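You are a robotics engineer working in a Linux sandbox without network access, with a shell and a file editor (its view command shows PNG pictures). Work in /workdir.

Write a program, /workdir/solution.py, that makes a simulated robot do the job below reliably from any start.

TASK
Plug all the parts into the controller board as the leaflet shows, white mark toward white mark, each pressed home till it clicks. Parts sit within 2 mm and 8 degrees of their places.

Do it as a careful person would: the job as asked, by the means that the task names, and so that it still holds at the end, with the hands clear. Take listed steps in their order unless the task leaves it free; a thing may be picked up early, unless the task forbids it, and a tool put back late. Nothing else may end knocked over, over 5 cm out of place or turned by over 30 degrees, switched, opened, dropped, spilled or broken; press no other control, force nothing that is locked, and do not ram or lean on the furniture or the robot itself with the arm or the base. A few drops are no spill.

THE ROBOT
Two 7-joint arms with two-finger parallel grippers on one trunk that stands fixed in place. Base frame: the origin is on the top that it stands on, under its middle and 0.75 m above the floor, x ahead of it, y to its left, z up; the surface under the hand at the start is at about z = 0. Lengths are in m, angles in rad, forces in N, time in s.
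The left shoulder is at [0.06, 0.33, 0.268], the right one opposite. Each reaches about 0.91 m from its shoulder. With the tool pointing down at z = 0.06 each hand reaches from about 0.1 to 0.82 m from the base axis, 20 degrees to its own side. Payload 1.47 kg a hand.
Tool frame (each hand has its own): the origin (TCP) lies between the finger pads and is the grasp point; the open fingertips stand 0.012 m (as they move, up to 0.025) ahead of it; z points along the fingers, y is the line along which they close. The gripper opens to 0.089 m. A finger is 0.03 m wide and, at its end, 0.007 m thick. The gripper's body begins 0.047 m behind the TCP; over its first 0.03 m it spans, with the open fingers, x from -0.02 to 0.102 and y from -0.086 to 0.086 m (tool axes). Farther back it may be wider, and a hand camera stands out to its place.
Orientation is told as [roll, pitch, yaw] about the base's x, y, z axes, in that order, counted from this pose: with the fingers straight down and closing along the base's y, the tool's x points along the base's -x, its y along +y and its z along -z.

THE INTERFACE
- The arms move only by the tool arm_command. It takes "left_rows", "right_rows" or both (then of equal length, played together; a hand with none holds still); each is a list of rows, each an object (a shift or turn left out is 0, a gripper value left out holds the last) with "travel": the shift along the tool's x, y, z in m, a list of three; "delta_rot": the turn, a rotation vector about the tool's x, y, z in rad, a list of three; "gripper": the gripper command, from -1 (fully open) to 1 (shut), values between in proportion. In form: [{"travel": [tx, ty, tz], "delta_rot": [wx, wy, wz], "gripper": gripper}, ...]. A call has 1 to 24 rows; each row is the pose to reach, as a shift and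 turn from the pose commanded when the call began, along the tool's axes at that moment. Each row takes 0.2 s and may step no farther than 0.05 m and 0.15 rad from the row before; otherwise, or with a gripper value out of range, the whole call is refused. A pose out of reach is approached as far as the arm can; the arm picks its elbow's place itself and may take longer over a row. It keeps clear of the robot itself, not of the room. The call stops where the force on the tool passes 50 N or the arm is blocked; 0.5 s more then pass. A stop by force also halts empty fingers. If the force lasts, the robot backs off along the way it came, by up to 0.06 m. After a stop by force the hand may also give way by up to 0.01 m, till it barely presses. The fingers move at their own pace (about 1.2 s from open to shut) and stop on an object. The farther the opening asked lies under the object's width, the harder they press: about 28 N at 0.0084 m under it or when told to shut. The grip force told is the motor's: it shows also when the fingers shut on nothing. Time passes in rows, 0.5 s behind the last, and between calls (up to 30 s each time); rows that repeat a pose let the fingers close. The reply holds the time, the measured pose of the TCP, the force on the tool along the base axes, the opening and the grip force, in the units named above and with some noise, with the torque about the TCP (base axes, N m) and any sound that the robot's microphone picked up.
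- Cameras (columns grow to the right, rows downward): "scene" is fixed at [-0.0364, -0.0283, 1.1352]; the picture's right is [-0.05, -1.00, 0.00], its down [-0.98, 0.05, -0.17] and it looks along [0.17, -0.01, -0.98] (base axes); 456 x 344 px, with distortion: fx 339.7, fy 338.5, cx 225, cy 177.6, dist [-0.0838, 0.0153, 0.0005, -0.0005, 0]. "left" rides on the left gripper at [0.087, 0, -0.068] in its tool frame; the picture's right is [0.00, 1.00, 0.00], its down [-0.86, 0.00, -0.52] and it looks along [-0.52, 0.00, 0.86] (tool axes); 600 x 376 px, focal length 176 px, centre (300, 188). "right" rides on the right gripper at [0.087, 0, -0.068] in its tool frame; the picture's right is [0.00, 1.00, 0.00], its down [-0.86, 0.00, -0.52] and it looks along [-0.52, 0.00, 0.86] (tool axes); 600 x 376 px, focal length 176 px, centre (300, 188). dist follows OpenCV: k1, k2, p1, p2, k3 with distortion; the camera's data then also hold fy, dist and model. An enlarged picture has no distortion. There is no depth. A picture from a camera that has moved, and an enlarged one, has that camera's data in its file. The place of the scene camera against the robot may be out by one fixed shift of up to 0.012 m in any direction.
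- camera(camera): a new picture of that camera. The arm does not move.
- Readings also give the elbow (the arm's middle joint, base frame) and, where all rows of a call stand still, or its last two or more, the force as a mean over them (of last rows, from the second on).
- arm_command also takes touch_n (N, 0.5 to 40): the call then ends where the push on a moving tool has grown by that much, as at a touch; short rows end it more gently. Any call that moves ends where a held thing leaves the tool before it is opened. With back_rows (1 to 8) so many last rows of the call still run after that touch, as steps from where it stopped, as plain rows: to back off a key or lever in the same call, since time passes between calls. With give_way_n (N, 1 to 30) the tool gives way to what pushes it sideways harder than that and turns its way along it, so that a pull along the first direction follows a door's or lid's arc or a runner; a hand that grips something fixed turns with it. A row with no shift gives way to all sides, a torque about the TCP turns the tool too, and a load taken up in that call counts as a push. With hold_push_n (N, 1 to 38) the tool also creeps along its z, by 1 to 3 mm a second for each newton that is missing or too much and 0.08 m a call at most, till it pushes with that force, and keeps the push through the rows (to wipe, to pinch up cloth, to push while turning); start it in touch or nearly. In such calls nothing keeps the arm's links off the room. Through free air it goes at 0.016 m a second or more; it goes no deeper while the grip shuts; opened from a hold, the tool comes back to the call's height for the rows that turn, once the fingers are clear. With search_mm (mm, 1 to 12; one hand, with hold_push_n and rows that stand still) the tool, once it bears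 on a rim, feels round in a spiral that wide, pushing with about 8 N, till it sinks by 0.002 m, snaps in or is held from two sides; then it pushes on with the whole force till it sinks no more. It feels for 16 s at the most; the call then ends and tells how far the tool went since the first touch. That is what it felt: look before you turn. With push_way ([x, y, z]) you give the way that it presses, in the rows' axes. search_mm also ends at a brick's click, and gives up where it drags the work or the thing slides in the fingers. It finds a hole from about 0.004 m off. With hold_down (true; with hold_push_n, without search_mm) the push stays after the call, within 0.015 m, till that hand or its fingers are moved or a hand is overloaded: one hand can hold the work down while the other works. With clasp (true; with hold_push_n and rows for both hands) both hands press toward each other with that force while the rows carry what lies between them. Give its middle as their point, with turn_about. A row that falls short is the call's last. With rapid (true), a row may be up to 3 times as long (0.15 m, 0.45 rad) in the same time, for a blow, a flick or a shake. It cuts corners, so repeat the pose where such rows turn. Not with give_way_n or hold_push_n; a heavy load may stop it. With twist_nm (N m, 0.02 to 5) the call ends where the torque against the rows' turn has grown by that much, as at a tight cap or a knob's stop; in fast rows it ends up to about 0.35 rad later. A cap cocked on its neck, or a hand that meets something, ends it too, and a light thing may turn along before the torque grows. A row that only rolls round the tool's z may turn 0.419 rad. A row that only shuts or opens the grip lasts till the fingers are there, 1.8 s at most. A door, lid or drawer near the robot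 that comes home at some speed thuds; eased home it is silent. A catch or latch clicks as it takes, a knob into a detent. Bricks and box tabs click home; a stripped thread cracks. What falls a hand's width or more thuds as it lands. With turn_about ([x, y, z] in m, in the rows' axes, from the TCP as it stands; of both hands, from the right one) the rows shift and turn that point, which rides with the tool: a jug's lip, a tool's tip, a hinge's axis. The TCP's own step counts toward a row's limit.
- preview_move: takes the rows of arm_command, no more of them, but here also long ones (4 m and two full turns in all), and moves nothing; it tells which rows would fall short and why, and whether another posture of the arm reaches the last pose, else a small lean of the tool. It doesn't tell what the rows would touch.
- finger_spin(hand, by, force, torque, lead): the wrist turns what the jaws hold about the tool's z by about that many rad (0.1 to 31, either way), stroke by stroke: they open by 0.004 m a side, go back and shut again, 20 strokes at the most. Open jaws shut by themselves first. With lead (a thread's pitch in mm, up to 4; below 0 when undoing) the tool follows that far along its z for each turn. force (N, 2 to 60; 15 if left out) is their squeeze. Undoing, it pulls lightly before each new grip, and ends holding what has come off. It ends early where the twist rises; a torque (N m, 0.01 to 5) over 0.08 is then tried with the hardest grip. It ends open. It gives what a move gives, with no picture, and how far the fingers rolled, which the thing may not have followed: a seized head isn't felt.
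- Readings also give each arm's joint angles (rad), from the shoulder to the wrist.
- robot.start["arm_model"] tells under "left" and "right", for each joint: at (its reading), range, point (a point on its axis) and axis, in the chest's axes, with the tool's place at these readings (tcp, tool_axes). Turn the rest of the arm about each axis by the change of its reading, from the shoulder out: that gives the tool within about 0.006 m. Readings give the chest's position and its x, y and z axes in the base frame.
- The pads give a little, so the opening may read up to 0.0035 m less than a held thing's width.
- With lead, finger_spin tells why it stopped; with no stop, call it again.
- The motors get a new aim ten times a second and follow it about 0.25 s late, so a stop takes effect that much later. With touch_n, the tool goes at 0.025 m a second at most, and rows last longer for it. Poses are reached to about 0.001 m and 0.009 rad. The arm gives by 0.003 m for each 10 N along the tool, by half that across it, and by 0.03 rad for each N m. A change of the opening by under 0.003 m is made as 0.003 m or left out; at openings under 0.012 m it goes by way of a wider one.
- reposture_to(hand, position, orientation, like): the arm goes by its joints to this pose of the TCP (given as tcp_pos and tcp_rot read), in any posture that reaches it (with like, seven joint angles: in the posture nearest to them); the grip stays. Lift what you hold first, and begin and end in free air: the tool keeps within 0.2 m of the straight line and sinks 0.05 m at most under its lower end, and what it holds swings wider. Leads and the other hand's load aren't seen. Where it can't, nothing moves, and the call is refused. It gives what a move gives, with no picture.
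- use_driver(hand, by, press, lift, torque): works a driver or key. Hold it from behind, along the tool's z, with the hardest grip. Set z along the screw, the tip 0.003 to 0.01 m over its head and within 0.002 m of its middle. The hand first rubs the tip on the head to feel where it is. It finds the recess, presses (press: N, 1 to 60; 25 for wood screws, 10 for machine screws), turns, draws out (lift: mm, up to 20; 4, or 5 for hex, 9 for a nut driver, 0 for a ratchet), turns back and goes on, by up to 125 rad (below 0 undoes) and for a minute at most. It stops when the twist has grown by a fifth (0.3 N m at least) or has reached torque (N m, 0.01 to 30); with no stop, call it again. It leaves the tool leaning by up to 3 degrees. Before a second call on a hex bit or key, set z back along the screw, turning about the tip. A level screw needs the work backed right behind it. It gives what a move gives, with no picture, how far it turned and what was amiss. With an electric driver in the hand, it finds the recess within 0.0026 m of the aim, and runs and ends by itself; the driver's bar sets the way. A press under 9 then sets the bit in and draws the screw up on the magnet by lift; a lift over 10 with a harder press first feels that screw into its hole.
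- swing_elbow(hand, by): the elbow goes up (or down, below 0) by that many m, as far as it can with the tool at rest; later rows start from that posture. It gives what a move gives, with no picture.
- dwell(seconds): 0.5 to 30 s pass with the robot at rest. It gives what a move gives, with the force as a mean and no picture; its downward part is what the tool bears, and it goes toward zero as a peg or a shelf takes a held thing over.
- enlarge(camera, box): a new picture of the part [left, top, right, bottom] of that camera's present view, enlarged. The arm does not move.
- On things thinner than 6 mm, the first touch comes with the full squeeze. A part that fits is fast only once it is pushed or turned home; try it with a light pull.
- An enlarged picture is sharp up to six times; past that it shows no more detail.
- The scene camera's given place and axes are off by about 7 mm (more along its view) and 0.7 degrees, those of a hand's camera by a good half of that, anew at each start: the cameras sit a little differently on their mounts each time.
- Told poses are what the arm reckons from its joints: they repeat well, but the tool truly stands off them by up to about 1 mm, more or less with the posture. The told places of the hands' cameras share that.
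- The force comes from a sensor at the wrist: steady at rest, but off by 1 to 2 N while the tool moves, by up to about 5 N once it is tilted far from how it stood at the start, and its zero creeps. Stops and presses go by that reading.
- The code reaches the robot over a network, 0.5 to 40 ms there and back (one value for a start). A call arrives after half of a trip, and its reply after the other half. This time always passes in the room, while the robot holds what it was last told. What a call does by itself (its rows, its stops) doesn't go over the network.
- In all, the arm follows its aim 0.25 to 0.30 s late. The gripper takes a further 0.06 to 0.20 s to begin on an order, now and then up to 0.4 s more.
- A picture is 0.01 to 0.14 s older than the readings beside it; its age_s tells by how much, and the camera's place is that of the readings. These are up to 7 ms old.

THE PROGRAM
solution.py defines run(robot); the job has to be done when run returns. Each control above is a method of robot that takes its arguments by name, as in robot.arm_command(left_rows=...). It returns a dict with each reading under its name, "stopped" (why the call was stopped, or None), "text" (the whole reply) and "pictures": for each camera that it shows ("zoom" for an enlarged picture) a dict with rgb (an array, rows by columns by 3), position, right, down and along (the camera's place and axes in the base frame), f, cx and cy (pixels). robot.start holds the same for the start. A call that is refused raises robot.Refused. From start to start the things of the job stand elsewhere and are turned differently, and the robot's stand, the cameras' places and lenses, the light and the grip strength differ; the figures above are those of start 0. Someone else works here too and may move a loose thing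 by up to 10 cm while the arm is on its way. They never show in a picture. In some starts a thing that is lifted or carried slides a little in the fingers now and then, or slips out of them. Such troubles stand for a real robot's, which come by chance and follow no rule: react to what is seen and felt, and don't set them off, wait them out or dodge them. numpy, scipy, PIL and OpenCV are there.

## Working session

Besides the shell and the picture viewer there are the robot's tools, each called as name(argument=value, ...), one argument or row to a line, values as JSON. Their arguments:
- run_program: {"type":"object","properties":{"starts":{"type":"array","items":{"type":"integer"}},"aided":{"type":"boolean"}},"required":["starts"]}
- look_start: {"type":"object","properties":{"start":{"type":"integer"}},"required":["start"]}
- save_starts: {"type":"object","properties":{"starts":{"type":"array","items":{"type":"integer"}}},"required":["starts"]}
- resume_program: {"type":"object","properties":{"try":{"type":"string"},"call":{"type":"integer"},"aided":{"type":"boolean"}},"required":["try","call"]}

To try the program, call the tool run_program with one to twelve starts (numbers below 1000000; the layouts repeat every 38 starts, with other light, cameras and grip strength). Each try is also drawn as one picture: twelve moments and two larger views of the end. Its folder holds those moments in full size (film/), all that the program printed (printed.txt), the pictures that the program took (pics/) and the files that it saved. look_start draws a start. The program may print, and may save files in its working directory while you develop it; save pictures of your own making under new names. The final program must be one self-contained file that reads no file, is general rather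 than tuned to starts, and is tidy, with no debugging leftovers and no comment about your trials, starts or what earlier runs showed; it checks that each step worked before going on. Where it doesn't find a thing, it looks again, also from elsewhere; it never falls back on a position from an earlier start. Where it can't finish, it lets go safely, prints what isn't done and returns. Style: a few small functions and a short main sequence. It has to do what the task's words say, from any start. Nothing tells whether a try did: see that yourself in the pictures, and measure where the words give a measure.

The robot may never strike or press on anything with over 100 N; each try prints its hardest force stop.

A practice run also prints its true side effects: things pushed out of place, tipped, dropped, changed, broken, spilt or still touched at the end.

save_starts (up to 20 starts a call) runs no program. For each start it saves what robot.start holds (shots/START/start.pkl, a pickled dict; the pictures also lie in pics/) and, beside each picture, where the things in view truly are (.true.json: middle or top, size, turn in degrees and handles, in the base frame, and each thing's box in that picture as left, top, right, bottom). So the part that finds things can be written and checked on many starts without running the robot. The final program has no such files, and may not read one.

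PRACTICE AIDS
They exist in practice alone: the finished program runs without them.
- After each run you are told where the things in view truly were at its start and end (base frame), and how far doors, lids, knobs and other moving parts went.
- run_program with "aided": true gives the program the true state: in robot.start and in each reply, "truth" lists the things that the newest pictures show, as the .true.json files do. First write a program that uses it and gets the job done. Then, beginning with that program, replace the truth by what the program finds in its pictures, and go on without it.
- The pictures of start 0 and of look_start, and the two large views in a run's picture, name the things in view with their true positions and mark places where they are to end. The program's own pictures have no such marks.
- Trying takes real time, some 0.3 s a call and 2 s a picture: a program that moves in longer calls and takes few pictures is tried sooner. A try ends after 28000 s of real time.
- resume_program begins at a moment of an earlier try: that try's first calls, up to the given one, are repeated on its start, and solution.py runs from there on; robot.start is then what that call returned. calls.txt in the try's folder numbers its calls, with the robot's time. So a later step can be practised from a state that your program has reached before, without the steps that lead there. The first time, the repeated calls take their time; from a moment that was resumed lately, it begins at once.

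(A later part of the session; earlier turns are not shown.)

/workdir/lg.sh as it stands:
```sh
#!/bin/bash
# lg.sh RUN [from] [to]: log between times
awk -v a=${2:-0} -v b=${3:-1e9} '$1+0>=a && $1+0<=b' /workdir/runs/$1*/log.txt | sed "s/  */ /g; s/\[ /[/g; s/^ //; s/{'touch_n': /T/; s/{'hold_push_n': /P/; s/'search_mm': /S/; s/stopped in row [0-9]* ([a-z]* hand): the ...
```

```bash
cd /workdir; tail -20 /tmp/mem.log; pkill -f 'free -m'; for s in 39 43 52 55 58 61 66 49; do echo "== $s: filled $(grep -c 'FILLED.*True' runs/024_start$s/log.txt) snaps $(grep -c snap runs/024_start$s/log.txt)"; grep -E "SEEK|FOUND|FILLED.*False|!! (adv|sur|sea)|REFUSED" runs/024_start$s/log.txt | cut -c1-200; done
```

```text
Mem:            3984        1035        2928          13         290        2949
 22:47:13 up 20:52,  0 users,  load average: 0.22, 0.80, 1.49
22:49:13
Mem:            3984        1018        2958          13         264        2966
 22:49:13 up 20:54,  0 users,  load average: 0.26, 0.60, 1.33
22:51:13
Mem:            3984         712        3265          13         262        3272
 22:51:13 up 20:56,  0 users,  load average: 0.20, 0.45, 1.18
22:53:13
Mem:            3984         683        3304          13         241        3300
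 22:53:13 up 20:58,  0 users,  load average: 0.18, 0.34, 1.05
22:55:13
Mem:            3984         690        3298          13         239        3294
 22:55:13 up 21:00,  0 users,  load average: 0.25, 0.31, 0.95
22:57:13
Mem:            3984         407        2892          13         957        3577
 22:57:13 up 21:02,  0 users,  load average: 0.42, 0.32, 0.87
22:59:13
Mem:            3984         377        3326          13         553        3607
 22:59:13 up 21:04,  0 users,  load average: 0.05, 0.21, 0.76
== 39: filled 17 snaps 18
  51.9 SEEK survey 43s 17 board [330.6  20.4  17. ] missing []
 456.4   REFUSED reposture_to it found no way there; nothing moved [ 1.5  0.6 -0.2  1.7 -1.   0.6  1.8] [ 340.  -265.1  115.2]
 456.4   REFUSED reposture_to it found no way there; nothing moved [ 1.   0.6  0.3  1.7 -1.3  0.8  1.9] [ 340.  -265.1  115.2]
 459.6   REFUSED reposture_to it found no way there; nothing moved [ 0.4  1.   1.2  1.7 -1.8  1.4  1.9] [ 340.  -265.1  115.2]
 462.8   REFUSED reposture_to it found no way there; nothing moved [-1.6 -0.5  2.8  1.7 -0.9  0.7  1.7] [ 340.  -265.1  175.2]
 462.8 !! advance Barred ([ 340.  -265.1   35.2] tilt -45 yaw 166)
 462.8   REFUSED reposture_to it found no way there; nothing moved [ 1.5  0.6 -0.3  1.7 -0.7  0.6 -1.5] [ 342.6 -265.7  115.9]
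 462.8   REFUSED reposture_to it found no way there; nothing moved [ 1.1  0.6  0.2  1.7 -1.   0.8 -1.4] [ 342.6 -265.7  115.9]
 462.8   REFUSED reposture_to it found no way there; nothing moved [ 0.6  0.8  0.8  1.7 -1.4  1.1 -1.3] [ 342.6 -265.7  115.9]
 462.8   REFUSED reposture_to it found no way there; nothing moved [ 0.4  1.1  1.3  1.7 -1.7  1.4 -1.3] [ 342.6 -265.7  115.9]
 462.8   REFUSED reposture_to it found no way there; nothing moved [ 0.4  1.5  1.6  1.7 -2.1  1.7 -1.4] [ 342.6 -265.7  115.9]
 462.8   REFUSED reposture_to it found no way there; nothing moved [ 0.4  1.8  1.8  1.7 -2.4  2.  -1.5] [ 342.6 -265.7  115.9]
 469.5   REFUSED reposture_to it found no way there; nothing moved [-1.5 -0.6  2.7  1.7 -0.6  0.6 -1.7] [ 342.6 -265.7  115.9]
 469.5 !! advance Barred ([ 342.6 -265.7   35.9] tilt 37 yaw -14)
 621.2   REFUSED reposture_to it found no way there; nothing moved [ 1.7 -0.1 -0.9  2.4 -0.5  1.3 -0.5] [ 336.1 -147.3  151.8]
 975.0   REFUSED reposture_to it found no way there; nothing moved [-0.8  0.5  1.   2.3  0.1  1.6 -2.6] [ 279.8 -224.4  112.1]
 975.0   REFUSED reposture_to it found no way there; nothing moved [-0.9  0.2  1.3  2.3 -0.2  1.3 -1.7] [ 341.9 -218.8  105.7]
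1081.4   REFUSED reposture_to it found no way there; nothing moved [ 0.5 -0.2 -0.2  2.6  0.1  1.2  0.3] [ 275.9 -242.3  118.1]
1356.4 !! advance Trouble the motor driver was not gripped
1356.4   REFUSED reposture_to it found no way there; nothing moved [0.9 0.7 0.5 1.4 0.1 1.1 1.5] [169.4 300.3 145.6]
1384.8 !! advance Trouble the motor driver was not gripped
1418.7 !! advance Trouble the motor driver was not gripped
1461.3   REFUSED reposture_to it found no way there; nothing moved [ 0.7  1.   0.7  1.2  0.3  1.3 -2. ] [166.9 290.9 139.6]
1461.3   REFUSED reposture_to it found no way there; nothing moved [ 0.7  1.   0.7  1.2  0.3  1.2 -1.9] [171.9 314.4 124.2]
1462.9   REFUSED reposture_to it found no way there; nothing moved [ 0.7  1.   0.7  1.2  0.3  1.2 -1.9] [171.9 314.4 124.2]
1463.7   REFUSED reposture_to it found no way there; nothing moved [ 0.7  1.   0.7  1.2  0.3  1.2 -1.9] [171.9 314.4 124.2]
1463.7   REFUSED reposture_to it found no way there; nothing moved [ 0.9  0.9  0.4  1.2  0.6  1.3 -2. ] [173.4 319.6 179.5]
1463.7   REFUSED reposture_to it found no way there; nothing moved [ 0.8  0.9  0.6  1.2  0.4  1.2 -2. ] [173.4 317.8 142.4]
1463.7   REFUSED reposture_to it found no way there; nothing moved [ 0.7  1.   0.7  1.2  0.4  1.2 -1.9] [173.3 318.2 129.3]
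1463.7   REFUSED reposture_to it found no way there; nothing moved [ 0.7  1.   0.7  1.2  0.3  1.2 -1.9] [173.3 318.8 124.1]
1475.8 !! advance Barred ([128.1 157.1  30. ] tilt -52 yaw 42)
1563.9   REFUSED reposture_to it found no way there; nothing moved [-1.5  0.9  1.7  2.6 -0.6  1.8 -2.5] [180.  335.6 110.2]
1563.9   REFUSED reposture_to it found no way there; nothing moved [-1.6  0.6  1.8  2.7 -0.5  1.6 -2.7] [180.  335.6 110.2]
1563.9   REFUSED reposture_to it found no way there; nothing moved [-1.5  1.3  1.7  2.6 -0.7  2.  -2.2] [180.  335.6 110.2]
1563.9   REFUSED reposture_to it found no way there; nothing moved [-1.9  0.3  2.1  2.7 -0.3  1.5 -3. ] [180.  335.6 110.2]
1567.1   REFUSED reposture_to it found no way there; nothing moved [-1.4  1.6  1.7  2.6 -0.8  2.3 -2. ] [180.  335.6 110.2]
1567.1   REFUSED reposture_to it found no way there; nothing moved [-1.4  2.   1.7  2.5 -0.8  2.5 -1.7] [180.  335.6 110.2]
== 43: filled 17 snaps 17
  73.1 SEEK survey 38s 17 board [329.5 219.5  17. ] missing []
 224.4   REFUSED reposture_to it found no way there; nothing moved [-0.7 -0.5 -0.4  2.8  0.5  0.7  2.5] [290.3 556.8 144.5]
 224.4   REFUSED reposture_to it found no way there; nothing moved [-0.2 -0.3 -0.4  2.7  1.3  0.   2.4] [371.8 602.1 145.7]
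 418.6   REFUSED reposture_to it found no way there; nothing moved [ 1.4  0.4 -0.2  2.  -1.2  0.8  2.2] [385.5 162.2 134.9]
 425.3 !! advance Trouble a part has slipped out of the fingers
 448.6 SEEK search 1s 14 board [328.4 220.   17. ] missing []
 448.6 FOUND yellow fuse [502.4 103.2  14.1] tilt 87 dir -5 up y m 111 TRUE yellow plug- err [-0.6 -0.8 -0.9] yaw 174.0 tilt 88
1030.9 !! advance Trouble a part has slipped out of the fingers
1053.4 SEEK search 2s 9 board [326.4 220.2  17. ] missing []
1053.4 FOUND capacitor [259.1  -1.1  22.9] tilt 0 dir 9 up z m 117 TRUE smoothing ca err [-0.9 -0.1 -0.1] yaw -82.0 tilt 0
== 52: filled 17 snaps 18
  52.9 SEEK survey 38s 17 board [330.4  21.   17. ] missing []
 103.9   REFUSED reposture_to it found no way there; nothing moved [-0.5 -0.3  0.   2.8  2.   0.7 -2. ] [445.7 446.4 142.2]
 303.0 !! advance Trouble the 4-way plug was not gripped
 976.3 !! advance Trouble a part has slipped out of the fingers
 989.9 SEEK search 2s 10 board [328.8  21.   17. ] missing []
 989.9 FOUND relay [ 469.4 -434.4   11. ] tilt 90 dir -59 up y m 354 TRUE plug-in rela err [0.4 0.6 0. ] yaw -57.0 tilt 90
1443.0   REFUSED reposture_to it found no way there; nothing moved [-0.1  0.3 -0.6  2.3  0.6  1.9 -1.2] [295.5 358.8 147.8]
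1762.1   REFUSED reposture_to it found no way there; nothing moved [ 0.6  0.4  0.9  2.  -0.4  0.9 -2.9] [ 99.6 179.4 116.3]
1762.1   REFUSED reposture_to it found no way there; nothing moved [ 0.4  0.7  1.2  2.  -0.7  1.  -2.6] [ 99.6 179.4 116.3]
1766.3   REFUSED reposture_to it found no way there; nothing moved [ 0.3  1.1  1.5  1.9 -1.1  1.3 -2.5] [ 99.6 179.4 116.3]
1766.3 !! advance Barred ([ 99.6 179.4  36.3] tilt -0 yaw 86)
== 55: filled 17 snaps 17
  55.3 SEEK survey 43s 17 board [280.5 -30.   17. ] missing []
 229.0   REFUSED reposture_to it found no way there; nothing moved [-0.9  1.3  2.1  2.6 -0.1  1.9 -1.8] [ 76.3 216.1 259.5]
 230.6   REFUSED reposture_to it found no way there; nothing moved [-0.9  1.3  2.1  2.6 -0.1  1.9 -1.8] [ 76.3 216.1 259.5]
 230.6   REFUSED reposture_to it found no way there; nothing moved [-0.9  1.3  2.   2.6 -0.2  1.8 -1.9] [ 75.7 205.7 221.1]
 230.6   REFUSED reposture_to it found no way there; nothing moved [-0.9  1.2  1.9  2.7 -0.2  1.8 -1.9] [ 75.4 203.2 201.8]
 230.6   REFUSED reposture_to it found no way there; nothing moved [-0.   0.3  0.6  2.2 -0.1  1.7 -1. ] [251.9 213.8 121.1]
 619.1 !! advance Trouble a part has slipped out of the fingers
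 631.1 SEEK search 1s 13 board [279.6 -30.8  17. ] missing []
 631.1 FOUND red fuse [ 122.3 -538.7   14.1] tilt 87 dir 44 up y m 40 TRUE red plug-in  err [-1.7 -0.7 -1.9] yaw 47.0 tilt 180
 704.2   REFUSED reposture_to it found no way there; nothing moved [ 1.   0.1 -0.6  2.2  0.1  1.6 -1. ] [ 326.8 -225.7  160.3]
1199.9   REFUSED reposture_to it found no way there; nothing moved [ 0.8  0.7  0.7  1.6 -0.4  1.   0. ] [216.7 250.9 119.1]
1199.9   REFUSED reposture_to it found no way there; nothing moved [ 0.6  0.8  1.   1.6 -0.7  1.2  0.2] [216.7 250.9 119.1]
1199.9   REFUSED reposture_to it found no way there; nothing moved [ 0.4  1.1  1.3  1.5 -1.1  1.4  0.3] [216.7 250.9 119.1]
1199.9 !! advance Barred ([216.7 250.9  39.1] tilt -0 yaw -90)
1199.9   REFUSED reposture_to it found no way there; nothing moved [ 0.9  0.6  0.5  1.6 -0.3  1.   1.5] [222.7 249.1 121.6]
1199.9   REFUSED reposture_to it found no way there; nothing moved [ 0.6  0.7  0.9  1.6 -0.6  1.1  1.7] [222.7 249.1 121.6]
1199.9   REFUSED reposture_to it found no way there; nothing moved [ 0.5  0.9  1.2  1.5 -0.9  1.3  1.8] [222.7 249.1 121.6]
1199.9   REFUSED reposture_to it found no way there; nothing moved [ 0.4  1.5  1.8  1.5 -1.5  1.8  2. ] [222.7 249.1 121.6]
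1199.9 !! advance Barred ([222.7 249.1  41.6] tilt -0 yaw -180)
1297.5   REFUSED reposture_to it found no way there; nothing moved [ 0.3  1.4  1.6  1.9 -2.   2.   2.2] [306.3 192.4 115.4]
1301.2   REFUSED reposture_to it found no way there; nothing moved [ 0.4  1.7  1.7  1.9 -2.3  2.2  2. ] [306.3 192.4 115.4]
1301.2 !! advance Barred ([306.3 192.4  35.4] tilt -45 yaw 179)
1320.1   REFUSED reposture_to it found no way there; nothing moved [ 1.4  0.4 -0.1  1.9 -0.9  0.8 -1.2] [305.9 192.4 117.5]
1320.1   REFUSED reposture_to it found no way there; nothing moved [ 0.9  0.5  0.4  1.9 -1.1  1.  -1.1] [305.9 192.4 117.5]
1320.1   REFUSED reposture_to it found no way there; nothing moved [ 0.5  0.7  1.   1.9 -1.4  1.3 -1. ] [305.9 192.4 117.5]
1320.1   REFUSED reposture_to it found no way there; nothing moved [ 1.7  0.5 -0.4  1.9 -0.7  0.8 -1.3] [305.9 192.4 117.5]
1320.1 !! advance Barred ([305.9 192.4  37.5] tilt 37 yaw -1)
1341.4 !! advance Barred ([306.3 192.4  35.4] tilt -45 yaw 179)
1371.9 !! advance Barred ([306.  192.2  33.1] tilt -56 yaw 179)
1626.7   REFUSED reposture_to it found no way there; nothing moved [ 1.4  0.5 -0.1  1.9 -1.3  0.5  1.9] [278.3 270.1 115.4]
1626.7   REFUSED reposture_to it found no way there; nothing moved [ 0.6  0.7  0.9  1.9 -1.7  1.   2. ] [278.3 270.1 115.4]
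1626.7 !! advance Barred ([278.3 270.1  35.4] tilt -45 yaw -151)
1626.7   REFUSED reposture_to it found no way there; nothing moved [ 1.5  0.5 -0.2  1.9 -0.9  0.5 -1.6] [280.6 271.4 120. ]
1626.7   REFUSED reposture_to it found no way there; nothing moved [ 1.2  0.5  0.1  1.9 -1.1  0.6 -1.5] [280.6 271.4 120. ]
1626.7   REFUSED reposture_to it found no way there; nothing moved [ 0.8  0.6  0.7  1.8 -1.3  0.8 -1.4] [280.6 271.4 120. ]
1626.7 !! advance Barred ([280.6 271.4  40. ] tilt 37 yaw 29)
1626.7 !! advance Barred ([280.1 271.1  38.8] tilt -60 yaw -151)
1844.2   REFUSED reposture_to it found no way there; nothing moved [ 0.8  0.6  0.7  1.6 -0.4  1.  -0.1] [ 211.  -247.   113.5]
1844.2   REFUSED reposture_to it found no way there; nothing moved [ 0.6  0.8  1.   1.6 -0.7  1.1  0. ] [ 211.  -247.   113.5]
1844.2   REFUSED reposture_to it found no way there; nothing moved [ 0.4  1.1  1.3  1.6 -1.1  1.4  0.2] [ 211.  -247.   113.5]
1844.2 !! advance Barred ([ 211.  -247.    33.5] tilt -0 yaw 83)
1844.2   REFUSED reposture_to it found no way there; nothing moved [ 0.7  0.7  0.7  1.6 -0.5  1.1  1.5] [ 211.  -247.   116.5]
1844.2   REFUSED reposture_to it found no way there; nothing moved [ 0.5  0.8  1.1  1.6 -0.8  1.2  1.6] [ 211.  -247.   116.5]
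1844.2   REFUSED reposture_to it found no way there; nothing moved [ 0.4  1.2  1.4  1.6 -1.2  1.4  1.8] [ 211.  -247.   116.5]
1854.5   REFUSED reposture_to it found no way there; nothing moved [ 0.5  1.6  2.   1.5 -1.7  2.   1.8] [ 211.  -247.   176.5]
1854.5 !! advance Barred ([ 211.  -247.    36.5] tilt -0 yaw 173)
1854.5 !! advance Barred ([ 211.  -247.    36.5] tilt -0 yaw -7)
1918.2 !! advance Barred ([ 206.3 -340.4   37.8] tilt -20 yaw 58)
1918.2 !! advance Barred ([ 199.1 -338.2   37.8] tilt -20 yaw 88)
2072.5   REFUSED reposture_to it found no way there; nothing moved [ 1.1  0.4  0.3  1.8 -0.2  0.9  1.8] [177.1 215.3 112.3]
2072.5   REFUSED reposture_to it found no way there; nothing moved [ 0.7  0.5  0.7  1.8 -0.4  0.9  2. ] [177.1 215.3 112.3]
2074.4   REFUSED reposture_to it found no way there; nothing moved [ 0.5  0.7  1.1  1.8 -0.8  1.1  2.2] [177.1 215.3 112.3]
2074.4   REFUSED reposture_to it found no way there; nothing moved [ 0.3  1.   1.4  1.8 -1.1  1.3  2.3] [177.1 215.3 112.3]
2077.7   REFUSED reposture_to it found no way there; nothing moved [ 0.3  1.5  1.7  1.7 -1.4  1.7  2.4] [177.1 215.3 112.3]
2077.7 !! advance Barred ([177.1 215.3  32.3] tilt -0 yaw 162)
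2085.7   REFUSED reposture_to it found no way there; nothing moved [ 0.8  0.4  0.6  1.9 -0.3  0.9 -2.8] [162.  207.4 115.5]
2085.7   REFUSED reposture_to it found no way there; nothing moved [ 0.6  0.6  0.9  1.9 -0.6  1.  -2.6] [162.  207.4 115.5]
2087.4   REFUSED reposture_to it found no way there; nothing moved [ 0.4  0.9  1.3  1.8 -0.9  1.2 -2.5] [162.  207.4 115.5]
2089.1   REFUSED reposture_to it found no way there; nothing moved [ 0.3  1.3  1.6  1.8 -1.3  1.5 -2.3] [162.  207.4 115.5]
2089.1 !! advance Barred ([162.  207.4  35.5] tilt 0 yaw 72)
2101.3   REFUSED reposture_to it found no way there; nothing moved [ 0.8  0.3  0.6  2.  -0.2  0.9 -2.9] [153.  178.8 125.8]
2101.3   REFUSED reposture_to it found no way there; nothing moved [ 0.5  0.4  0.9  2.  -0.5  0.9 -2.7] [153.  178.8 125.8]
2101.3   REFUSED reposture_to it found no way there; nothing moved [ 1.2  0.3  0.3  2.  -0.1  0.9 -3. ] [153.  178.8 125.8]
2101.3   REFUSED reposture_to it found no way there; nothing moved [ 0.3  0.7  1.3  2.  -0.8  1.1 -2.5] [153.  178.8 125.8]
2101.3   REFUSED reposture_to it found no way there; nothing moved [ 0.8  0.6  0.7  1.7 -0.4  1.   1.1] [204.2 239.6 125.8]
2107.0   REFUSED reposture_to it found no way there; nothing moved [ 0.6  0.7  1.   1.6 -0.7  1.1  1.2] [204.2 239.6 125.8]
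2107.0   REFUSED reposture_to it found no way there; nothing moved [ 1.1  0.3  0.3  2.  -0.1  0.9  2.5] [185.8 181.6 125.8]
2161.7 !! advance Trouble a part has slipped out of the fingers
2184.2 SEEK search 2s 1 board [277.8 -31.2  17. ] missing []
2184.2 FOUND display [218.6 190.1  13.8] tilt 0 dir -18 up z m 923 TRUE display modu err [ 0.6 -0.9 -0.2] yaw -108.0 tilt 0
== 58: filled 17 snaps 17
  53.0 SEEK survey 40s 17 board [329.4  20.7  17. ] missing []
 115.4 !! advance Trouble a part has slipped out of the fingers
 133.2 SEEK search 1s 17 board [329.4  20.7  17. ] missing []
< truncated lines 158-177 >
... it found no way there; nothing moved [ 0.4  1.6  1.7  1.8 -2.6  2.3  1.8] [ 408.2 -189.6  172.8]
1326.0   REFUSED reposture_to it found no way there; nothing moved [ 1.5  0.7 -0.3  1.7 -1.1  1.   2.2] [ 408.1 -195.4  112.6]
1326.0   REFUSED reposture_to it found no way there; nothing moved [ 1.3  0.7 -0.   1.7 -1.3  1.1  2.2] [ 408.1 -195.4  112.6]
1326.0   REFUSED reposture_to it found no way there; nothing moved [ 0.5  1.   1.1  1.7 -1.9  1.7  2.2] [ 408.1 -195.4  112.6]
1326.0 !! advance Barred ([ 408.1 -195.4   32.6] tilt -60 yaw -172)
1514.4 !! advance Trouble a part has slipped out of the fingers
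1532.8 SEEK search 2s 6 board [327.4  21.2  17. ] missing []
1532.8 FOUND motor driver [364.4 326.5  13.4] tilt 94 dir -32 up y m 373 TRUE motor driver err [-1.6 -0.5 -2.6] yaw -121.0 tilt 97
1795.8   REFUSED reposture_to it found no way there; nothing moved [-0.6  0.8  1.8  2.4 -0.9  1.1 -2.5] [254.2  -9.7 134.9]
== 61: filled 17 snaps 17
  54.0 SEEK survey 55s 17 board [330.3 119.5  17. ] missing []
 135.2   REFUSED reposture_to it found no way there; nothing moved [-1.2  0.8  0.4  1.6  0.7  1.4 -2.3] [520.5 601.7 107.5]
 508.8   REFUSED reposture_to it found no way there; nothing moved [ 0.7  0.6  0.6  1.9 -0.8  0.2 -2.8] [ 201.2 -308.7  111.5]
 508.8   REFUSED reposture_to it found no way there; nothing moved [ 0.5  0.8  0.9  1.9 -1.1  0.3 -2.6] [ 201.2 -308.7  111.5]
 511.3   REFUSED reposture_to it found no way there; nothing moved [ 0.2  1.   1.6  1.8 -1.3  0.9 -2.7] [ 201.2 -308.7  261.5]
 513.0   REFUSED reposture_to it found no way there; nothing moved [ 0.2  1.4  1.5  1.9 -1.8  1.  -2.5] [ 201.2 -308.7  111.5]
 514.5   REFUSED reposture_to it found no way there; nothing moved [ 0.2  1.8  1.8  1.9 -2.   1.3 -2.6] [ 201.2 -308.7  111.5]
 514.5   REFUSED reposture_to it found no way there; nothing moved [ 1.6  0.8 -0.6  1.3 -2.2 -0.7 -0.9] [ 201.2 -308.7  111.5]
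 514.5 !! advance Barred ([ 201.2 -308.7   31.5] tilt 33 yaw -88)
 514.5   REFUSED reposture_to it found no way there; nothing moved [ 0.8  0.4  0.6  1.8 -0.5  1.1 -1.1] [ 241.6 -177.   174.6]
 531.3   REFUSED reposture_to it found no way there; nothing moved [ 0.8  0.6  0.6  1.9 -0.7  0.2  0.2] [ 201.2 -308.7  111.5]
 531.3   REFUSED reposture_to it found no way there; nothing moved [ 0.6  0.7  0.8  1.9 -1.   0.3  0.5] [ 201.2 -308.7  111.5]
 531.3   REFUSED reposture_to it found no way there; nothing moved [ 0.9  0.5  0.4  2.  -0.3  0.1 -0. ] [ 201.2 -308.7  111.5]
 531.3   REFUSED reposture_to it found no way there; nothing moved [ 0.3  1.   1.2  1.8 -1.4  0.6  0.6] [ 201.2 -308.7  111.5]
 531.3   REFUSED reposture_to it found no way there; nothing moved [ 1.1  0.5  0.3  2.  -0.   0.1 -0.2] [ 201.2 -308.7  111.5]
 536.5   REFUSED reposture_to it found no way there; nothing moved [ 0.2  1.3  1.5  1.8 -1.7  0.9  0.6] [ 201.2 -308.7  111.5]
 538.6   REFUSED reposture_to it found no way there; nothing moved [ 1.2  0.5  0.2  2.   0.3  0.1 -0.5] [ 201.2 -308.7  111.5]
 538.6 !! advance Barred ([ 201.2 -308.7   31.5] tilt -33 yaw 92)
 538.6   REFUSED reposture_to it found no way there; nothing moved [ 0.6  0.9  0.9  1.6 -0.9  0.8  0.3] [ 201.7 -323.5  111.2]
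 551.6   REFUSED reposture_to it found no way there; nothing moved [ 0.5  1.2  1.3  1.6 -1.3  1.1  0.4] [ 201.7 -323.5  111.2]
 551.6 !! advance Barred ([ 201.7 -323.5   31.2] tilt -18 yaw 92)
 551.6   REFUSED reposture_to it found no way there; nothing moved [ 0.6  0.8  0.9  1.6 -0.9  0.8 -2.9] [ 201.7 -323.5  111.2]
 551.6   REFUSED reposture_to it found no way there; nothing moved [ 0.5  1.1  1.3  1.6 -1.3  1.  -2.7] [ 201.7 -323.5  111.2]
 551.6 !! advance Barred ([ 201.7 -323.5   31.2] tilt 18 yaw -88)
 608.4   REFUSED reposture_to it found no way there; nothing moved [-0.7  1.4  1.9  2.7 -0.7  2.5 -2.5] [ 201.1 -304.8  169.2]
 609.8   REFUSED reposture_to it found no way there; nothing moved [-0.7  1.8  1.7  2.7 -0.9  2.6 -2.3] [ 201.1 -304.8  109.2]
1161.9   REFUSED reposture_to it found no way there; nothing moved [ 1.5  0.4 -0.2  2.  -0.8  0.9 -1.1] [ 264.9 -161.5  116.1]
1161.9   REFUSED reposture_to it found no way there; nothing moved [ 1.1  0.4  0.4  2.  -1.   1.  -1. ] [ 264.9 -161.5  116.1]
1170.1   REFUSED reposture_to it found no way there; nothing moved [ 0.6  0.5  0.9  2.  -1.2  1.2 -0.9] [ 264.9 -161.5  116.1]
1170.1 !! advance Barred ([ 264.9 -161.5   36.1] tilt 37 yaw 6)
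1170.1 !! advance Barred ([ 262.3 -161.8   35.4] tilt -45 yaw -174)
1580.6   REFUSED reposture_to it found no way there; nothing moved [ 0.9  0.4  0.5  1.9  0.2  0.9 -1.7] [ 124.4 -214.2  115.3]
1580.6   REFUSED reposture_to it found no way there; nothing moved [ 1.3  0.4  0.1  1.9  0.4  0.9 -1.9] [ 124.4 -214.2  115.3]
1580.6   REFUSED reposture_to it found no way there; nothing moved [ 0.6  0.6  0.9  1.9 -0.1  0.9 -1.5] [ 124.4 -214.2  115.3]
1588.1   REFUSED reposture_to it found no way there; nothing moved [ 0.3  0.8  1.2  1.9 -0.5  0.9 -1.2] [ 124.4 -214.2  115.3]
1589.7   REFUSED reposture_to it found no way there; nothing moved [ 0.3  1.1  1.4  1.8 -0.8  1.1 -1. ] [ 124.4 -214.2  115.3]
1591.2   REFUSED reposture_to it found no way there; nothing moved [ 0.5  0.8  1.1  1.8 -0.6  1.4 -1.3] [ 141.8 -131.5   86.5]
1592.5   REFUSED reposture_to it found no way there; nothing moved [ 0.2  1.4  1.6  1.8 -1.1  1.4 -0.9] [ 124.4 -214.2  115.3]
1592.5 !! advance Barred ([ 124.4 -214.2   35.3] tilt -20 yaw 12)
1601.2   REFUSED reposture_to it found no way there; nothing moved [0.9 0.3 0.6 2.1 0.2 0.6 1.9] [ 113.5 -218.3  117.8]
1601.2   REFUSED reposture_to it found no way there; nothing moved [ 0.6  0.4  0.9  2.1 -0.1  0.6  2.1] [ 113.5 -218.3  117.8]
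1601.2   REFUSED reposture_to it found no way there; nothing moved [1.3 0.2 0.  2.  0.4 0.8 1.8] [ 113.5 -218.3  177.8]
1601.2   REFUSED reposture_to it found no way there; nothing moved [ 0.3  0.6  1.1  2.1 -0.4  0.6  2.4] [ 113.5 -218.3  117.8]
1604.1   REFUSED reposture_to it found no way there; nothing moved [ 0.2  0.8  1.3  2.  -0.7  0.8  2.6] [ 113.5 -218.3  117.8]
1604.1   REFUSED reposture_to it found no way there; nothing moved [ 0.3  1.   1.3  2.  -1.   1.1  2.8] [ 126.9 -165.8   55. ]
1604.1 !! advance Barred ([ 113.5 -218.3   37.8] tilt 20 yaw -138)
1604.1   REFUSED reposture_to it found no way there; nothing moved [1.  0.3 0.5 2.2 0.1 0.4 2.6] [ 114.9 -219.2  117.8]
1604.1   REFUSED reposture_to it found no way there; nothing moved [1.2 0.1 0.2 1.9 0.2 1.1 2.2] [ 107.4 -194.8  251.7]
1604.1   REFUSED reposture_to it found no way there; nothing moved [1.3 0.2 0.1 2.1 0.3 0.6 2.5] [ 103.5 -208.2  151.5]
1604.1   REFUSED reposture_to it found no way there; nothing moved [ 0.7  0.3  0.8  2.2 -0.2  0.4  2.8] [ 114.9 -219.2  117.8]
1604.1   REFUSED reposture_to it found no way there; nothing moved [ 0.6  0.6  0.9  2.  -0.8  1.3 -2.8] [205.  -95.5  64.7]
1604.1 !! advance Barred ([ 114.9 -219.2   37.8] tilt 20 yaw -108)
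1635.5   REFUSED reposture_to it found no way there; nothing moved [ 1.2  0.1  0.3  2.1 -0.2  0.9 -2.8] [ 149.3 -159.6  201.3]
1635.5   REFUSED reposture_to it found no way there; nothing moved [ 1.1  0.1  0.4  2.2 -0.3  0.6 -2.8] [ 138.2 -186.5  152.2]
1637.1   REFUSED reposture_to it found no way there; nothing moved [ 1.1  0.1  0.4  2.2 -0.3  0.6 -2.8] [ 138.2 -186.5  152.2]
1637.1   REFUSED reposture_to it found no way there; nothing moved [ 1.1  0.2  0.4  2.2 -0.3  0.5 -2.8] [ 133.4 -191.3  141.7]
1639.6   REFUSED reposture_to it found no way there; nothing moved [ 0.6 -0.5  0.7  2.7  2.9 -0.2 -0.7] [211.8  27.4 166.7]
1639.6   REFUSED reposture_to it found no way there; nothing moved [ 1.  -0.3  0.4  2.7  1.8 -0.  -1.3] [231.6 -64.  206.2]
1643.1   REFUSED reposture_to it found no way there; nothing moved [ 0.6 -0.5  0.7  2.7  2.9 -0.2 -0.7] [211.8  27.4 166.7]
1643.1   REFUSED reposture_to it found no way there; nothing moved [ 0.8 -0.4  0.6  2.7  2.3 -0.1 -1. ] [238.8 -13.2 194.1]
1725.8   REFUSED reposture_to it found no way there; nothing moved [1.  0.5 0.4 1.9 0.  0.7 2.3] [168.1 252.8 114.7]
1725.8   REFUSED reposture_to it found no way there; nothing moved [ 0.6  0.5  0.8  1.8 -0.2  0.8  2.5] [168.1 252.8 174.7]
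1727.8   REFUSED reposture_to it found no way there; nothing moved [ 0.5  0.7  1.   1.9 -0.5  0.8  2.7] [168.1 252.8 114.7]
1727.8   REFUSED reposture_to it found no way there; nothing moved [1.3 0.4 0.1 1.9 0.2 0.7 2.2] [168.1 252.8 114.7]
1727.8   REFUSED reposture_to it found no way there; nothing moved [ 0.3  0.9  1.2  1.8 -0.9  0.9  2.9] [168.1 252.8 114.7]
1727.8 !! advance Barred ([168.1 252.8  34.7] tilt 14 yaw 124)
1727.8   REFUSED reposture_to it found no way there; nothing moved [0.5 0.6 0.9 2.  0.1 0.3 2.1] [158.6 267.1 116.8]
1727.8   REFUSED reposture_to it found no way there; nothing moved [ 0.4  0.7  1.   2.  -0.3  0.3  2.4] [158.6 267.1 116.8]
1727.8   REFUSED reposture_to it found no way there; nothing moved [0.7 0.5 0.7 2.  0.4 0.4 1.9] [158.6 267.1 116.8]
1727.8   REFUSED reposture_to it found no way there; nothing moved [1.  0.4 0.4 2.  0.7 0.4 1.7] [158.6 267.1 116.8]
1727.8   REFUSED reposture_to it found no way there; nothing moved [ 0.1  0.6  1.4  1.9 -0.3  0.7  2.5] [158.6 267.1 266.8]
1738.8   REFUSED reposture_to it found no way there; nothing moved [ 0.3  0.8  1.1  2.  -0.6  0.4  2.6] [158.6 267.1 116.8]
1740.1   REFUSED reposture_to it found no way there; nothing moved [ 1.4  0.4 -0.1  2.   1.   0.6  1.5] [158.6 267.1 116.8]
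1740.1   REFUSED reposture_to it found no way there; nothing moved [ 0.2  1.   1.3  2.  -0.9  0.5  2.8] [158.6 267.1 116.8]
1740.1 !! advance Barred ([158.6 267.1  36.8] tilt 34 yaw 124)
1751.6   REFUSED reposture_to it found no way there; nothing moved [-0.8  1.5  2.3  2.5 -0.4  2.3  1.1] [165.2 257.2 266.8]
1756.2   REFUSED reposture_to it found no way there; nothing moved [-0.9  1.7  2.1  2.6 -0.6  2.3  1.1] [165.5 257.6 176.9]
1756.2   REFUSED reposture_to it found no way there; nothing moved [-1.1  1.4  2.1  2.7 -0.6  2.1  0.8] [165.5 257.6 176.9]
1756.2   REFUSED reposture_to it found no way there; nothing moved [-0.7  2.   2.1  2.6 -0.6  2.4  1.4] [165.5 257.6 176.9]
1775.3   REFUSED reposture_to it found no way there; nothing moved [ 0.2  0.6  1.2  2.1  0.1  0.4 -1. ] [165.6 254.4 176.3]
1776.8   REFUSED reposture_to it found no way there; nothing moved [ 0.2  0.8  1.1  2.1 -0.3  0.2 -0.9] [165.6 254.4 116.3]
1776.8   REFUSED reposture_to it found no way there; nothing moved [ 0.4  0.6  1.   2.1  0.4  0.2 -1.3] [165.6 254.4 116.3]
1779.7   REFUSED reposture_to it found no way there; nothing moved [ 0.   0.9  1.3  2.1 -0.6  0.4 -0.5] [165.6 254.4 176.3]
1779.7   REFUSED reposture_to it found no way there; nothing moved [ 0.   1.1  1.4  2.  -0.9  0.6 -0.3] [165.6 254.4 176.3]
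1783.9   REFUSED reposture_to it found no way there; nothing moved [ 0.   1.4  1.6  2.  -1.3  0.8 -0.2] [165.6 254.4 176.3]
1783.9   REFUSED reposture_to it found no way there; nothing moved [ 0.4  0.2  1.   2.   0.6  0.7 -1.3] [165.6 254.4 266.3]
1783.9   REFUSED reposture_to it found no way there; nothing moved [ 0.9  0.1  0.4  2.   0.8  0.7 -1.4] [165.6 254.4 266.3]
1783.9 !! advance Barred ([165.6 254.4  36.3] tilt -40 yaw -57)
1801.5   REFUSED reposture_to it found no way there; nothing moved [-0.8  1.4  2.2  2.4 -0.3  2.3 -2.1] [165.6 254.4 266.3]
1801.5   REFUSED reposture_to it found no way there; nothing moved [-0.9  1.6  1.8  2.7 -0.8  2.2 -2.2] [165.6 254.4 116.3]
1801.5   REFUSED reposture_to it found no way there; nothing moved [-0.8  1.9  1.8  2.6 -0.8  2.4 -1.9] [165.6 254.4 116.3]
1801.5   REFUSED reposture_to it found no way there; nothing moved [-1.   1.2  1.8  2.7 -0.7  1.9 -2.4] [165.6 254.4 116.3]
1801.5   REFUSED reposture_to it found no way there; nothing moved [-1.2  0.9  2.   2.7 -0.6  1.7 -2.7] [165.6 254.4 116.3]
1801.5   REFUSED reposture_to it found no way there; nothing moved [-1.5  0.5  2.3  2.8 -0.4  1.5 -3. ] [165.6 254.4 116.3]
1874.4   REFUSED reposture_to it found no way there; nothing moved [-0.6 -1.8  1.2  2.9  1.2  1.8 -2. ] [248.6 201.2 103.1]
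== 66: filled 17 snaps 17
  68.7 SEEK survey 40s 17 board [ 329.7 -179.9   17. ] missing []
 658.8 !! advance Trouble a part has slipped out of the fingers
 683.7 SEEK search 2s 12 board [ 329.2 -178.7   17. ] missing []
 683.7 FOUND relay [296.6  61.8  16. ] tilt 90 dir 12 up y m 267 TRUE plug-in rela err [-1.4  0.8 -0. ] yaw 17.0 tilt 90
 997.4 !! advance Trouble a part has slipped out of the fingers
1019.5 SEEK search 2s 10 board [ 328.9 -178.9   17. ] missing []
1019.5 FOUND relay [316.5  16.2  21.7] tilt 180 dir -4 up z m 324 TRUE plug-in rela err [-1.5  0.2 -0.3] yaw 85.0 tilt 180
1081.8   REFUSED reposture_to it found no way there; nothing moved [ 1.6  0.5 -0.3  2.  -0.9  1.3  2.5] [325.7  49.6 114.2]
1565.2   REFUSED reposture_to it found no way there; nothing moved [ 0.1 -0.3  0.3  2.6  0.2  1.2 -2.9] [ 303.  -201.2  130.3]
== 49: filled 17 snaps 17
  52.7 SEEK survey 38s 17 board [279.5  20.9  17. ] missing []
 321.8   REFUSED reposture_to it found no way there; nothing moved [-0.2 -0.3 -0.1  2.7  1.7  0.5 -0.8] [ 500.9 -373.8  183.4]
 455.4 !! advance Trouble the yellow fuse was not gripped
 597.6   REFUSED reposture_to it found no way there; nothing moved [0.5 0.6 0.9 2.  0.2 0.6 1.8] [ 120.3 -237.   113.8]
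 597.6   REFUSED reposture_to it found no way there; nothing moved [0.8 0.4 0.6 2.  0.4 0.7 1.5] [ 120.3 -237.   113.8]
 600.4   REFUSED reposture_to it found no way there; nothing moved [ 0.4  0.7  1.1  2.  -0.2  0.6  2. ] [ 120.3 -237.   113.8]
 600.4   REFUSED reposture_to it found no way there; nothing moved [1.2 0.4 0.1 2.  0.7 0.7 1.4] [ 120.3 -237.   113.8]
 600.4   REFUSED reposture_to it found no way there; nothing moved [ 0.2  0.9  1.2  2.  -0.6  0.7  2.2] [ 120.3 -237.   113.8]
 600.4   REFUSED reposture_to it found no way there; nothing moved [0.5 0.3 0.9 1.8 0.1 1.1 1.9] [ 139.  -201.3  248.8]
 600.4   REFUSED reposture_to it found no way there; nothing moved [ 0.3  0.6  1.2  1.9 -0.3  0.9  2.1] [ 139.  -201.3  158.8]
 600.4   REFUSED reposture_to it found no way there; nothing moved [ 0.2  0.8  1.4  1.9 -0.6  1.   2.3] [ 139.  -201.3  158.8]
 600.4 !! advance Barred ([ 120.3 -237.    33.8] tilt 30 yaw -147)
 618.4   REFUSED reposture_to it found no way there; nothing moved [-1.   1.   1.7  2.7 -0.5  1.7 -2.2] [ 126.  -233.1  110.6]
 618.4   REFUSED reposture_to it found no way there; nothing moved [-1.1  0.7  1.7  2.7 -0.3  1.6 -2.5] [ 126.  -233.1  110.6]
 621.0   REFUSED reposture_to it found no way there; nothing moved [-1.   1.5  1.8  2.6 -0.5  2.  -1.8] [ 126.  -233.1  170.6]
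1171.5 !! advance Barred ([ 325.9 -190.9   36.3] tilt 30 yaw 41)
1208.6   REFUSED reposture_to it found no way there; nothing moved [ 0.4 -0.4 -0.3  2.7  1.6  0.5 -0.8] [ 475.5 -229.7  193.3]
1826.1   REFUSED reposture_to it found no way there; nothing moved [ 0.9  0.7  0.7  1.2 -0.1  1.4  1.6] [ 166.7 -291.8  267.8]
1826.1 !! advance Barred ([ 166.7 -291.8   37.8] tilt 20 yaw -167)
```

```bash
cd /workdir && for s in 39 52; do grep -E "snap|FILLED" runs/024_start$s/log.txt | awk '/snap/{n++; L[n]=$0} /FILLED/{if(n>1){for(i=1;i<=n;i++)print substr(L[i],1,220); print $0} n=0}'; done; W=190 ./lg.sh 024_start39 1325 1420 | grep -v REFUSED | cut -c1-210
```

```text
 325.7   #232 arm r [412.1  26.6  52.4] F [-0.5  1.3 25.6] w 31.2 {'hold_push_n': 27}   heard: snap
 329.8   #234 arm r [412.   26.1  52.5] F [-0.4  0.2 -0.2] w 41.3    heard: snap
 331.0 FILLED 4-way plug True
 155.8   #147 arm l [419.1 129.9  51.5] F [ 0.4 -0.1 27.3] w 16.0 {'hold_push_n': 27}   heard: snap
 159.6   #149 arm l [416.1 130.5  50.7] F [ 0.2  0.1 -0.1] w 25.8    heard: snap
 160.8 FILLED 2-way plug True
1328.4 #689 rep l [407.8 324.7 375. ] F [0.9 0.1 -0.6] w 0.0 [0. -0.2 -0. 1.8 -0. 1.8 1.1] 
1331.7 #690 rep l [260.3 639.9 386.2] F [1. 0.1 -0.3] w 0.0 [-0.8 -0.2 -0.2 1.8 -0.1 1.8 2.8] 
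1333.7 #691 l [260.4 639.8 386. ] F [1. 0.2 -0.3] w 88.8 
1336.9 #692 rep r [522.8 -227.4 299.3] F [-0.1 -0.6 -0.6] w 88.8 [-0.1 0.1 0.3 1.6 0. 1.5 2.1] 
1338.5 #693 rep r [173. 335.3 111.4] F [-0.4 -0.2 -0.5] w 88.8 [0.8 0.9 0.6 1.3 0.2 1. 1.4] 
1339.6 INSPECT v40 0.5s True motor driver [170.1 341.1 8.4] tilt 94 dir -108 up y m 554 q [2.] TRUE motor driver err [-0.9 1.1 0.4] yaw -109.0 tilt 94
1339.6 PLAN 10.9s motor driver right c 17.0 w 22.6 ([172.9 338.3 32.1] tilt 30 yaw 162) -> spot ([273.4 288.9 37.3] tilt 30 yaw 162)
1339.6 TAKE motor driver
1353.4 #697 r [172.9 340. 112.4] F [0. -0.3 -0.4] w 32.9 
1354.1 #698 r [173. 339.7 108.4] F [-0.1 -0.2 -0.3] w 32.9 T7} right hand out of reach, approached as far as the arm can: row 1 (row 1: the arm would meet the robot's body; short by 0.022 m 
1355.2 #699 r [173.1 339.6 108.3] F [-0.1 -0.4 -0.4] w 42.7 
1356.4 #700 r [172. 339.1 187.8] F [-0.1 -0.3 -0.7] w 42.7 
1356.4 !! take Trouble the motor driver was not gripped
1356.4 !! advance Trouble the motor driver was not gripped
1356.4 PLAN 10.7s motor driver right c 18.5 w 22.6 ([172.9 338.3 32.1] tilt 30 yaw 162) -> spot ([273.4 288.9 37.3] tilt 30 yaw 162)
1368.9 #702 rep r [173. 338.3 112. ] F [-0.1 -0.4 -0.7] w 42.7 [0.7 1. 0.8 1.3 -0.2 1. 1.6] 
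1370.5 #703 r [173. 338.3 111.9] F [-0.1 -0.3 -0.4] w 88.8 
1371.5 INSPECT v41 0.5s True motor driver [170.3 341. 8.4] tilt 94 dir -107 up y m 533 q [2.1] TRUE motor driver err [-0.7 1. 0.4] yaw -109.0 tilt 94
1371.5 PLAN 8.2s motor driver right c 16.9 w 22.6 ([172.7 338.3 31.9] tilt 37 yaw 163) -> spot ([273. 289.1 37.1] tilt 37 yaw 163)
1371.5 TAKE motor driver
1381.8 #707 r [172.5 338.4 112.3] F [-0.1 -0.5 -0.4] w 31.9 
1382.5 #708 r [172.5 338.1 106.7] F [0. -0.3 -0.5] w 31.9 T7} right hand out of reach, approached as far as the arm can: row 1 (row 1: the arm would meet the robot's body; short by 0.021 m a
1383.7 #709 r [172.5 338.1 106.6] F [-0.1 -0.4 -0.2] w 42.0 
1384.8 #710 r [172.5 337.6 186.8] F [-0.1 -0.3 -0.3] w 42.0 
1384.8 !! take Trouble the motor driver was not gripped
1384.8 !! advance Trouble the motor driver was not gripped
1384.8 PLAN 8.3s motor driver left c 19.4 w 22.6 ([172.7 338.3 31.9] tilt 37 yaw 163) -> spot ([273. 289.1 37.1] tilt 37 yaw 163)
1395.5 #711 rep r [514.4 -210.7 305.6] F [0. -0.3 -0.2] w 42.0 [0. 0.1 0.3 1.6 -0. 1.6 2.2] 
1398.0 #712 rep r [260.2 -639.8 386. ] F [-0.2 -0.3 -0.2] w 42.0 [-0.8 -0.2 -0.1 1.8 -0.1 1.8 2.8] 
1400.3 #713 r [258.6 -641.1 385.9] F [-0.1 -0.3 -0.4] w 88.8 
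1404.5 #714 rep l [173. 337.7 111.6] F [1.1 0.6 0.2] w 88.8 [0.5 -0.5 -0.3 2.9 -0.2 1.4 0.1] 
1405.5 INSPECT v42 0.6s True motor driver [170.3 339.4 8.4] tilt 94 dir -107 up y m 491 q [1.9] TRUE motor driver err [-0.7 -0.6 0.4] yaw -109.0 tilt 94
1405.5 PLAN 7.1s motor driver left c 17.3 w 22.6 ([172.8 336.7 31.9] tilt 37 yaw 163) -> spot ([273. 289.1 37.1] tilt 37 yaw 163)
1405.5 TAKE motor driver
1415.6 #718 l [172.8 337.1 112.5] F [1.2 0.6 -0.2] w 32.9 
1416.4 #719 l [172.1 337.1 105.7] F [1. 0.8 0.2] w 32.9 T7} left hand out of reach, approached as far as the arm can: row 1 (row 1: the arm would meet the robot's body; short by 0.02 m and 0
1417.5 #720 l [172.1 337.1 105.7] F [1. 0.8 0.2] w 42.7 
1418.7 #721 l [171.6 337.7 185.4] F [1.1 0.4 0.3] w 42.7 
1418.7 !! take Trouble the motor driver was not gripped
1418.7 !! advance Trouble the motor driver was not gripped
1418.7 PLAN 9.8s motor driver right c 19.3 w 22.6 ([178.2 335.1 31.2] tilt -45 yaw -17) -> spot ([128.5 152. 31.4] tilt -45 yaw 13)
```

```bash
cd /workdir && W=170 ./lg.sh 024_start39 312 332 | cut -c1-170; echo; W=170 ./lg.sh 024_start52 143 162 | cut -c1-170; grep -c "w [0-9.]*  *heard: snap" runs/02[0-4]*/log.txt | grep -v ":0"
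```

```text
313.1 #224 r [412.3 26.3 60.8] F [-0.4 0.1 -0.3] w 31.2 T5} 
314.9 #226 r [413.7 26.7 60. ] F [-0.3 0. -0.3] w 31.2 T5} 
316.7 #228 r [412.5 26.5 58.9] F [-0.5 -0.1 -0.4] w 31.2 T5} 
318.1 #229 r [412.8 26. 56.4] F [-0.5 0.2 0.2] w 31.2 T4} TOUCH 
320.6 #230 r [412.5 26.9 53.6] F [-1.5 -0.5 7.1] w 31.2 P7} 
323.2 #231 r [412.4 26.7 53.5] F [-0.3 0.4 12.5] w 31.2 P14} 
325.7 #232 r [412.1 26.6 52.4] F [-0.5 1.3 25.6] w 31.2 P27} heard: snap
328.3 #233 r [412.1 26.2 52.6] F [-0.2 0.8 3.6] w 31.2 P3} heard: pop
328.3 INSERT True click [-0.5 0. 0.2]
329.8 #234 r [412. 26.1 52.5] F [-0.4 0.2 -0.2] w 41.3 heard: snap
331.0 #235 r [411.4 25.8 131.2] F [-0.4 0.3 0. ] w 41.3 
331.0 FILLED 4-way plug True
331.0 PLAN 28.2s yellow fuse right c 16.6 w 27.5 ([440.9 -170. 34.9] tilt -3 yaw -105) -> spot ([485.7 -458.5 31.7] tilt -0 yaw 15)

144.2 #141 l [418.1 131. 60.7] F [0.1 0.1 -0.1] w 16.3 T5} 
146.1 #143 l [419.1 131.5 59.4] F [0. 0. 0.] w 16.3 T5} 
148.0 #144 l [418.8 130.5 53.2] F [1.7 -2.2 0.1] w 16.3 T4} TOUCH 
150.6 #145 l [419.8 130.2 52.8] F [-0.6 0.5 9.2] w 16.3 P7} 
153.2 #146 l [419.8 130.1 52.8] F [-0.2 0.3 14.4] w 16.3 P14} 
155.8 #147 l [419.1 129.9 51.5] F [0.4 -0.1 27.3] w 16.0 P27} heard: snap
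158.4 #148 l [417.3 131.2 51.9] F [0.9 0.6 3.3] w 16.0 P3} heard: pop
158.4 INSERT True click [-1.1 -0.1 -0.1]
159.6 #149 l [416.1 130.5 50.7] F [0.2 0.1 -0.1] w 25.8 heard: snap
160.8 #150 l [416.8 131.1 131. ] F [0.3 -0.1 0.1] w 25.8 
160.8 FILLED 2-way plug True
160.8 PLAN 4.6s 3-way plug left c 14.1 w 23.6 ([222.7 414.9 39.3] tilt 30 yaw -149) -> spot ([523.6 480. 34.3] tilt 30 yaw -179)
runs/020_start2/log.txt:1
runs/022_start21/log.txt:2
runs/023_start30/log.txt:1
runs/024_start39/log.txt:2
runs/024_start43/log.txt:1
runs/024_start52/log.txt:1
runs/024_start61/log.txt:1
```

```bash
cd /workdir && grep -ohE "heard: .*" runs/0[12]*/log.txt | cut -c1-40 | sort | uniq -c | sort -rn | head; for f in $(grep -l "pop" runs/0*/log.txt); do echo "== $f"; grep -v YAW $f | grep -B1 -A4 "pop" | sed -E 's/ +/ /g; s/hold_push_n/P/' | cut -c1-130; done | head -120
```

```text
    280 heard: snap
     29 heard: snap | stops so far: 1, the harde
     16 heard: snap | stopped in row 6 (right ha
     13 heard: snap | stopped in row 6 (left han
      9 heard: snap | stops so far: 5, the harde
      9 heard: snap | stops so far: 2, the harde
      7 heard: snap | stops so far: 3, the harde
      6 heard: pop
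      5 heard: snap | stops so far: 7, the harde
      3 heard: thud | stopped (left hand): the h
== runs/009_start0/log.txt
step 61.1 [0.2542, -0.0782, 0.0773] [-0.002, -0.004, -1.567] [-2.9, -4.7, -8.4] 0.0311 27.1 ['stops so far: 1, the hardest at 130 
touch 62.6 [0.2557, -0.077, 0.0753] [0.005, 0.002, -1.572] [-0.4, 0.2, 0.0] 0.0248 26.0 stopped in row 5 (right hand): the force o
push 63.8 [0.2554, -0.0761, 0.0741] [0.005, 0.0, -1.572] [-0.1, -0.2, 0.1] 0.0248 26.5 ['stops so far: 1, the hardest at 130 N']
push 65.0 [0.2553, -0.0762, 0.073] [0.005, 0.0, -1.572] [-0.4, -0.1, 0.2] 0.0248 26.6 ['stops so far: 1, the hardest at 130 N']
push 66.1 [0.2553, -0.0763, 0.0719] [0.005, 0.0, -1.572] [-0.3, 0.0, 0.0] 0.0248 26.4 ['stops so far: 1, the hardest at 130 N']
push 67.3 [0.2553, -0.0763, 0.0708] [0.005, 0.0, -1.572] [-0.2, 0.1, 0.0] 0.0248 26.2 ['stops so far: 1, the hardest at 130 N']
== runs/022_start21/log.txt
2396.7 #1367 arm l [294.1 103.6 49.1] F [ 0. 1.4 27. ] w 52.8 {'P': 27} heard: snap
2399.3 #1368 arm l [293.6 104.5 49.9] F [ 0. -1.7 2.4] w 52.8 {'P': 3} heard: pop
2399.3 INSERT True click [-0.4 1.3 0.7]
2400.2 #1369 arm l [293. 105.6 48.7] F [-0.1 -0.4 -0.3] w 62.8 
2401.4 #1370 arm l [292.5 106.2 128.8] F [-0.1 -0.3 -0.4] w 62.8 
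2401.4 FILLED processor True
== runs/022_start3/log.txt
2816.5 #1736 arm r [374.4 108.4 62.6] F [-0.2 1.7 2.5] w 47.2 {'touch_n': 7} 
2818.1 #1737 arm r [369.9 110.6 71.9] F [-11.4 -4.6 22.7] w 8.4 heard: pop
2819.1 #1738 arm r [377.3 105.9 110.9] F [-0.2 1.7 2.4] w 0.0 stopped in row 3 (right hand): the held thing left the tool; the com
2819.1 PUTBACK
2819.9 #1739 arm r [377.6 105.8 130.7] F [0. 1.7 2.5] w 0.0 
2820.7 #1740 arm r [377.6 105.7 130.4] F [-0.1 1.7 2.5] w 0.0 
== runs/024_start39/log.txt
 325.7 #232 arm r [412.1 26.6 52.4] F [-0.5 1.3 25.6] w 31.2 {'P': 27} heard: snap
 328.3 #233 arm r [412.1 26.2 52.6] F [-0.2 0.8 3.6] w 31.2 {'P': 3} heard: pop
 328.3 INSERT True click [-0.5 0. 0.2]
 329.8 #234 arm r [412. 26.1 52.5] F [-0.4 0.2 -0.2] w 41.3 heard: snap
 331.0 #235 arm r [411.4 25.8 131.2] F [-0.4 0.3 0. ] w 41.3 
 331.0 FILLED 4-way plug True
== runs/024_start43/log.txt
 836.4 #492 arm l [354. 277.7 55.3] F [-0.7 0.9 27.5] w 28.0 {'P': 27} heard: snap
 839.0 #493 arm l [352.6 278.5 56. ] F [2. 0.5 3.1] w 28.0 {'P': 3} heard: pop
 839.0 INSERT True click [-0.2 0.4 3.1]
 840.0 #494 arm l [352.4 279. 55.7] F [0.8 0.4 0.6] w 38.1 
 841.4 #495 arm l [352.8 279.1 136.1] F [0.5 0.4 0.7] w 38.1 
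 841.4 FILLED relay True
== runs/024_start52/log.txt
 155.8 #147 arm l [419.1 129.9 51.5] F [ 0.4 -0.1 27.3] w 16.0 {'P': 27} heard: snap
 158.4 #148 arm l [417.3 131.2 51.9] F [0.9 0.6 3.3] w 16.0 {'P': 3} heard: pop
 158.4 INSERT True click [-1.1 -0.1 -0.1]
 159.6 #149 arm l [416.1 130.5 50.7] F [ 0.2 0.1 -0.1] w 25.8 heard: snap
 160.8 #150 arm l [416.8 131.1 131. ] F [ 0.3 -0.1 0.1] w 25.8 
 160.8 FILLED 2-way plug True
== runs/024_start66/log.txt
1325.6 #687 arm r [ 354.6 -283.6 55. ] F [ 1.2 1.8 24.3] w 22.1 {'P': 27} heard: snap
1328.1 #688 arm r [ 354.3 -283.8 56.2] F [2.3 1.3 1.4] w 22.1 {'P': 3} heard: pop
1328.1 INSERT True click [-1.2 2.3 2.9]
1329.3 #689 arm r [ 352.9 -283.1 53.8] F [ 0. 0.3 -1.2] w 31.7 
1330.5 #690 arm r [ 351.9 -283.5 134.4] F [ 0.1 0.2 -1.3] w 31.7 
1330.5 FILLED capacitor True
```

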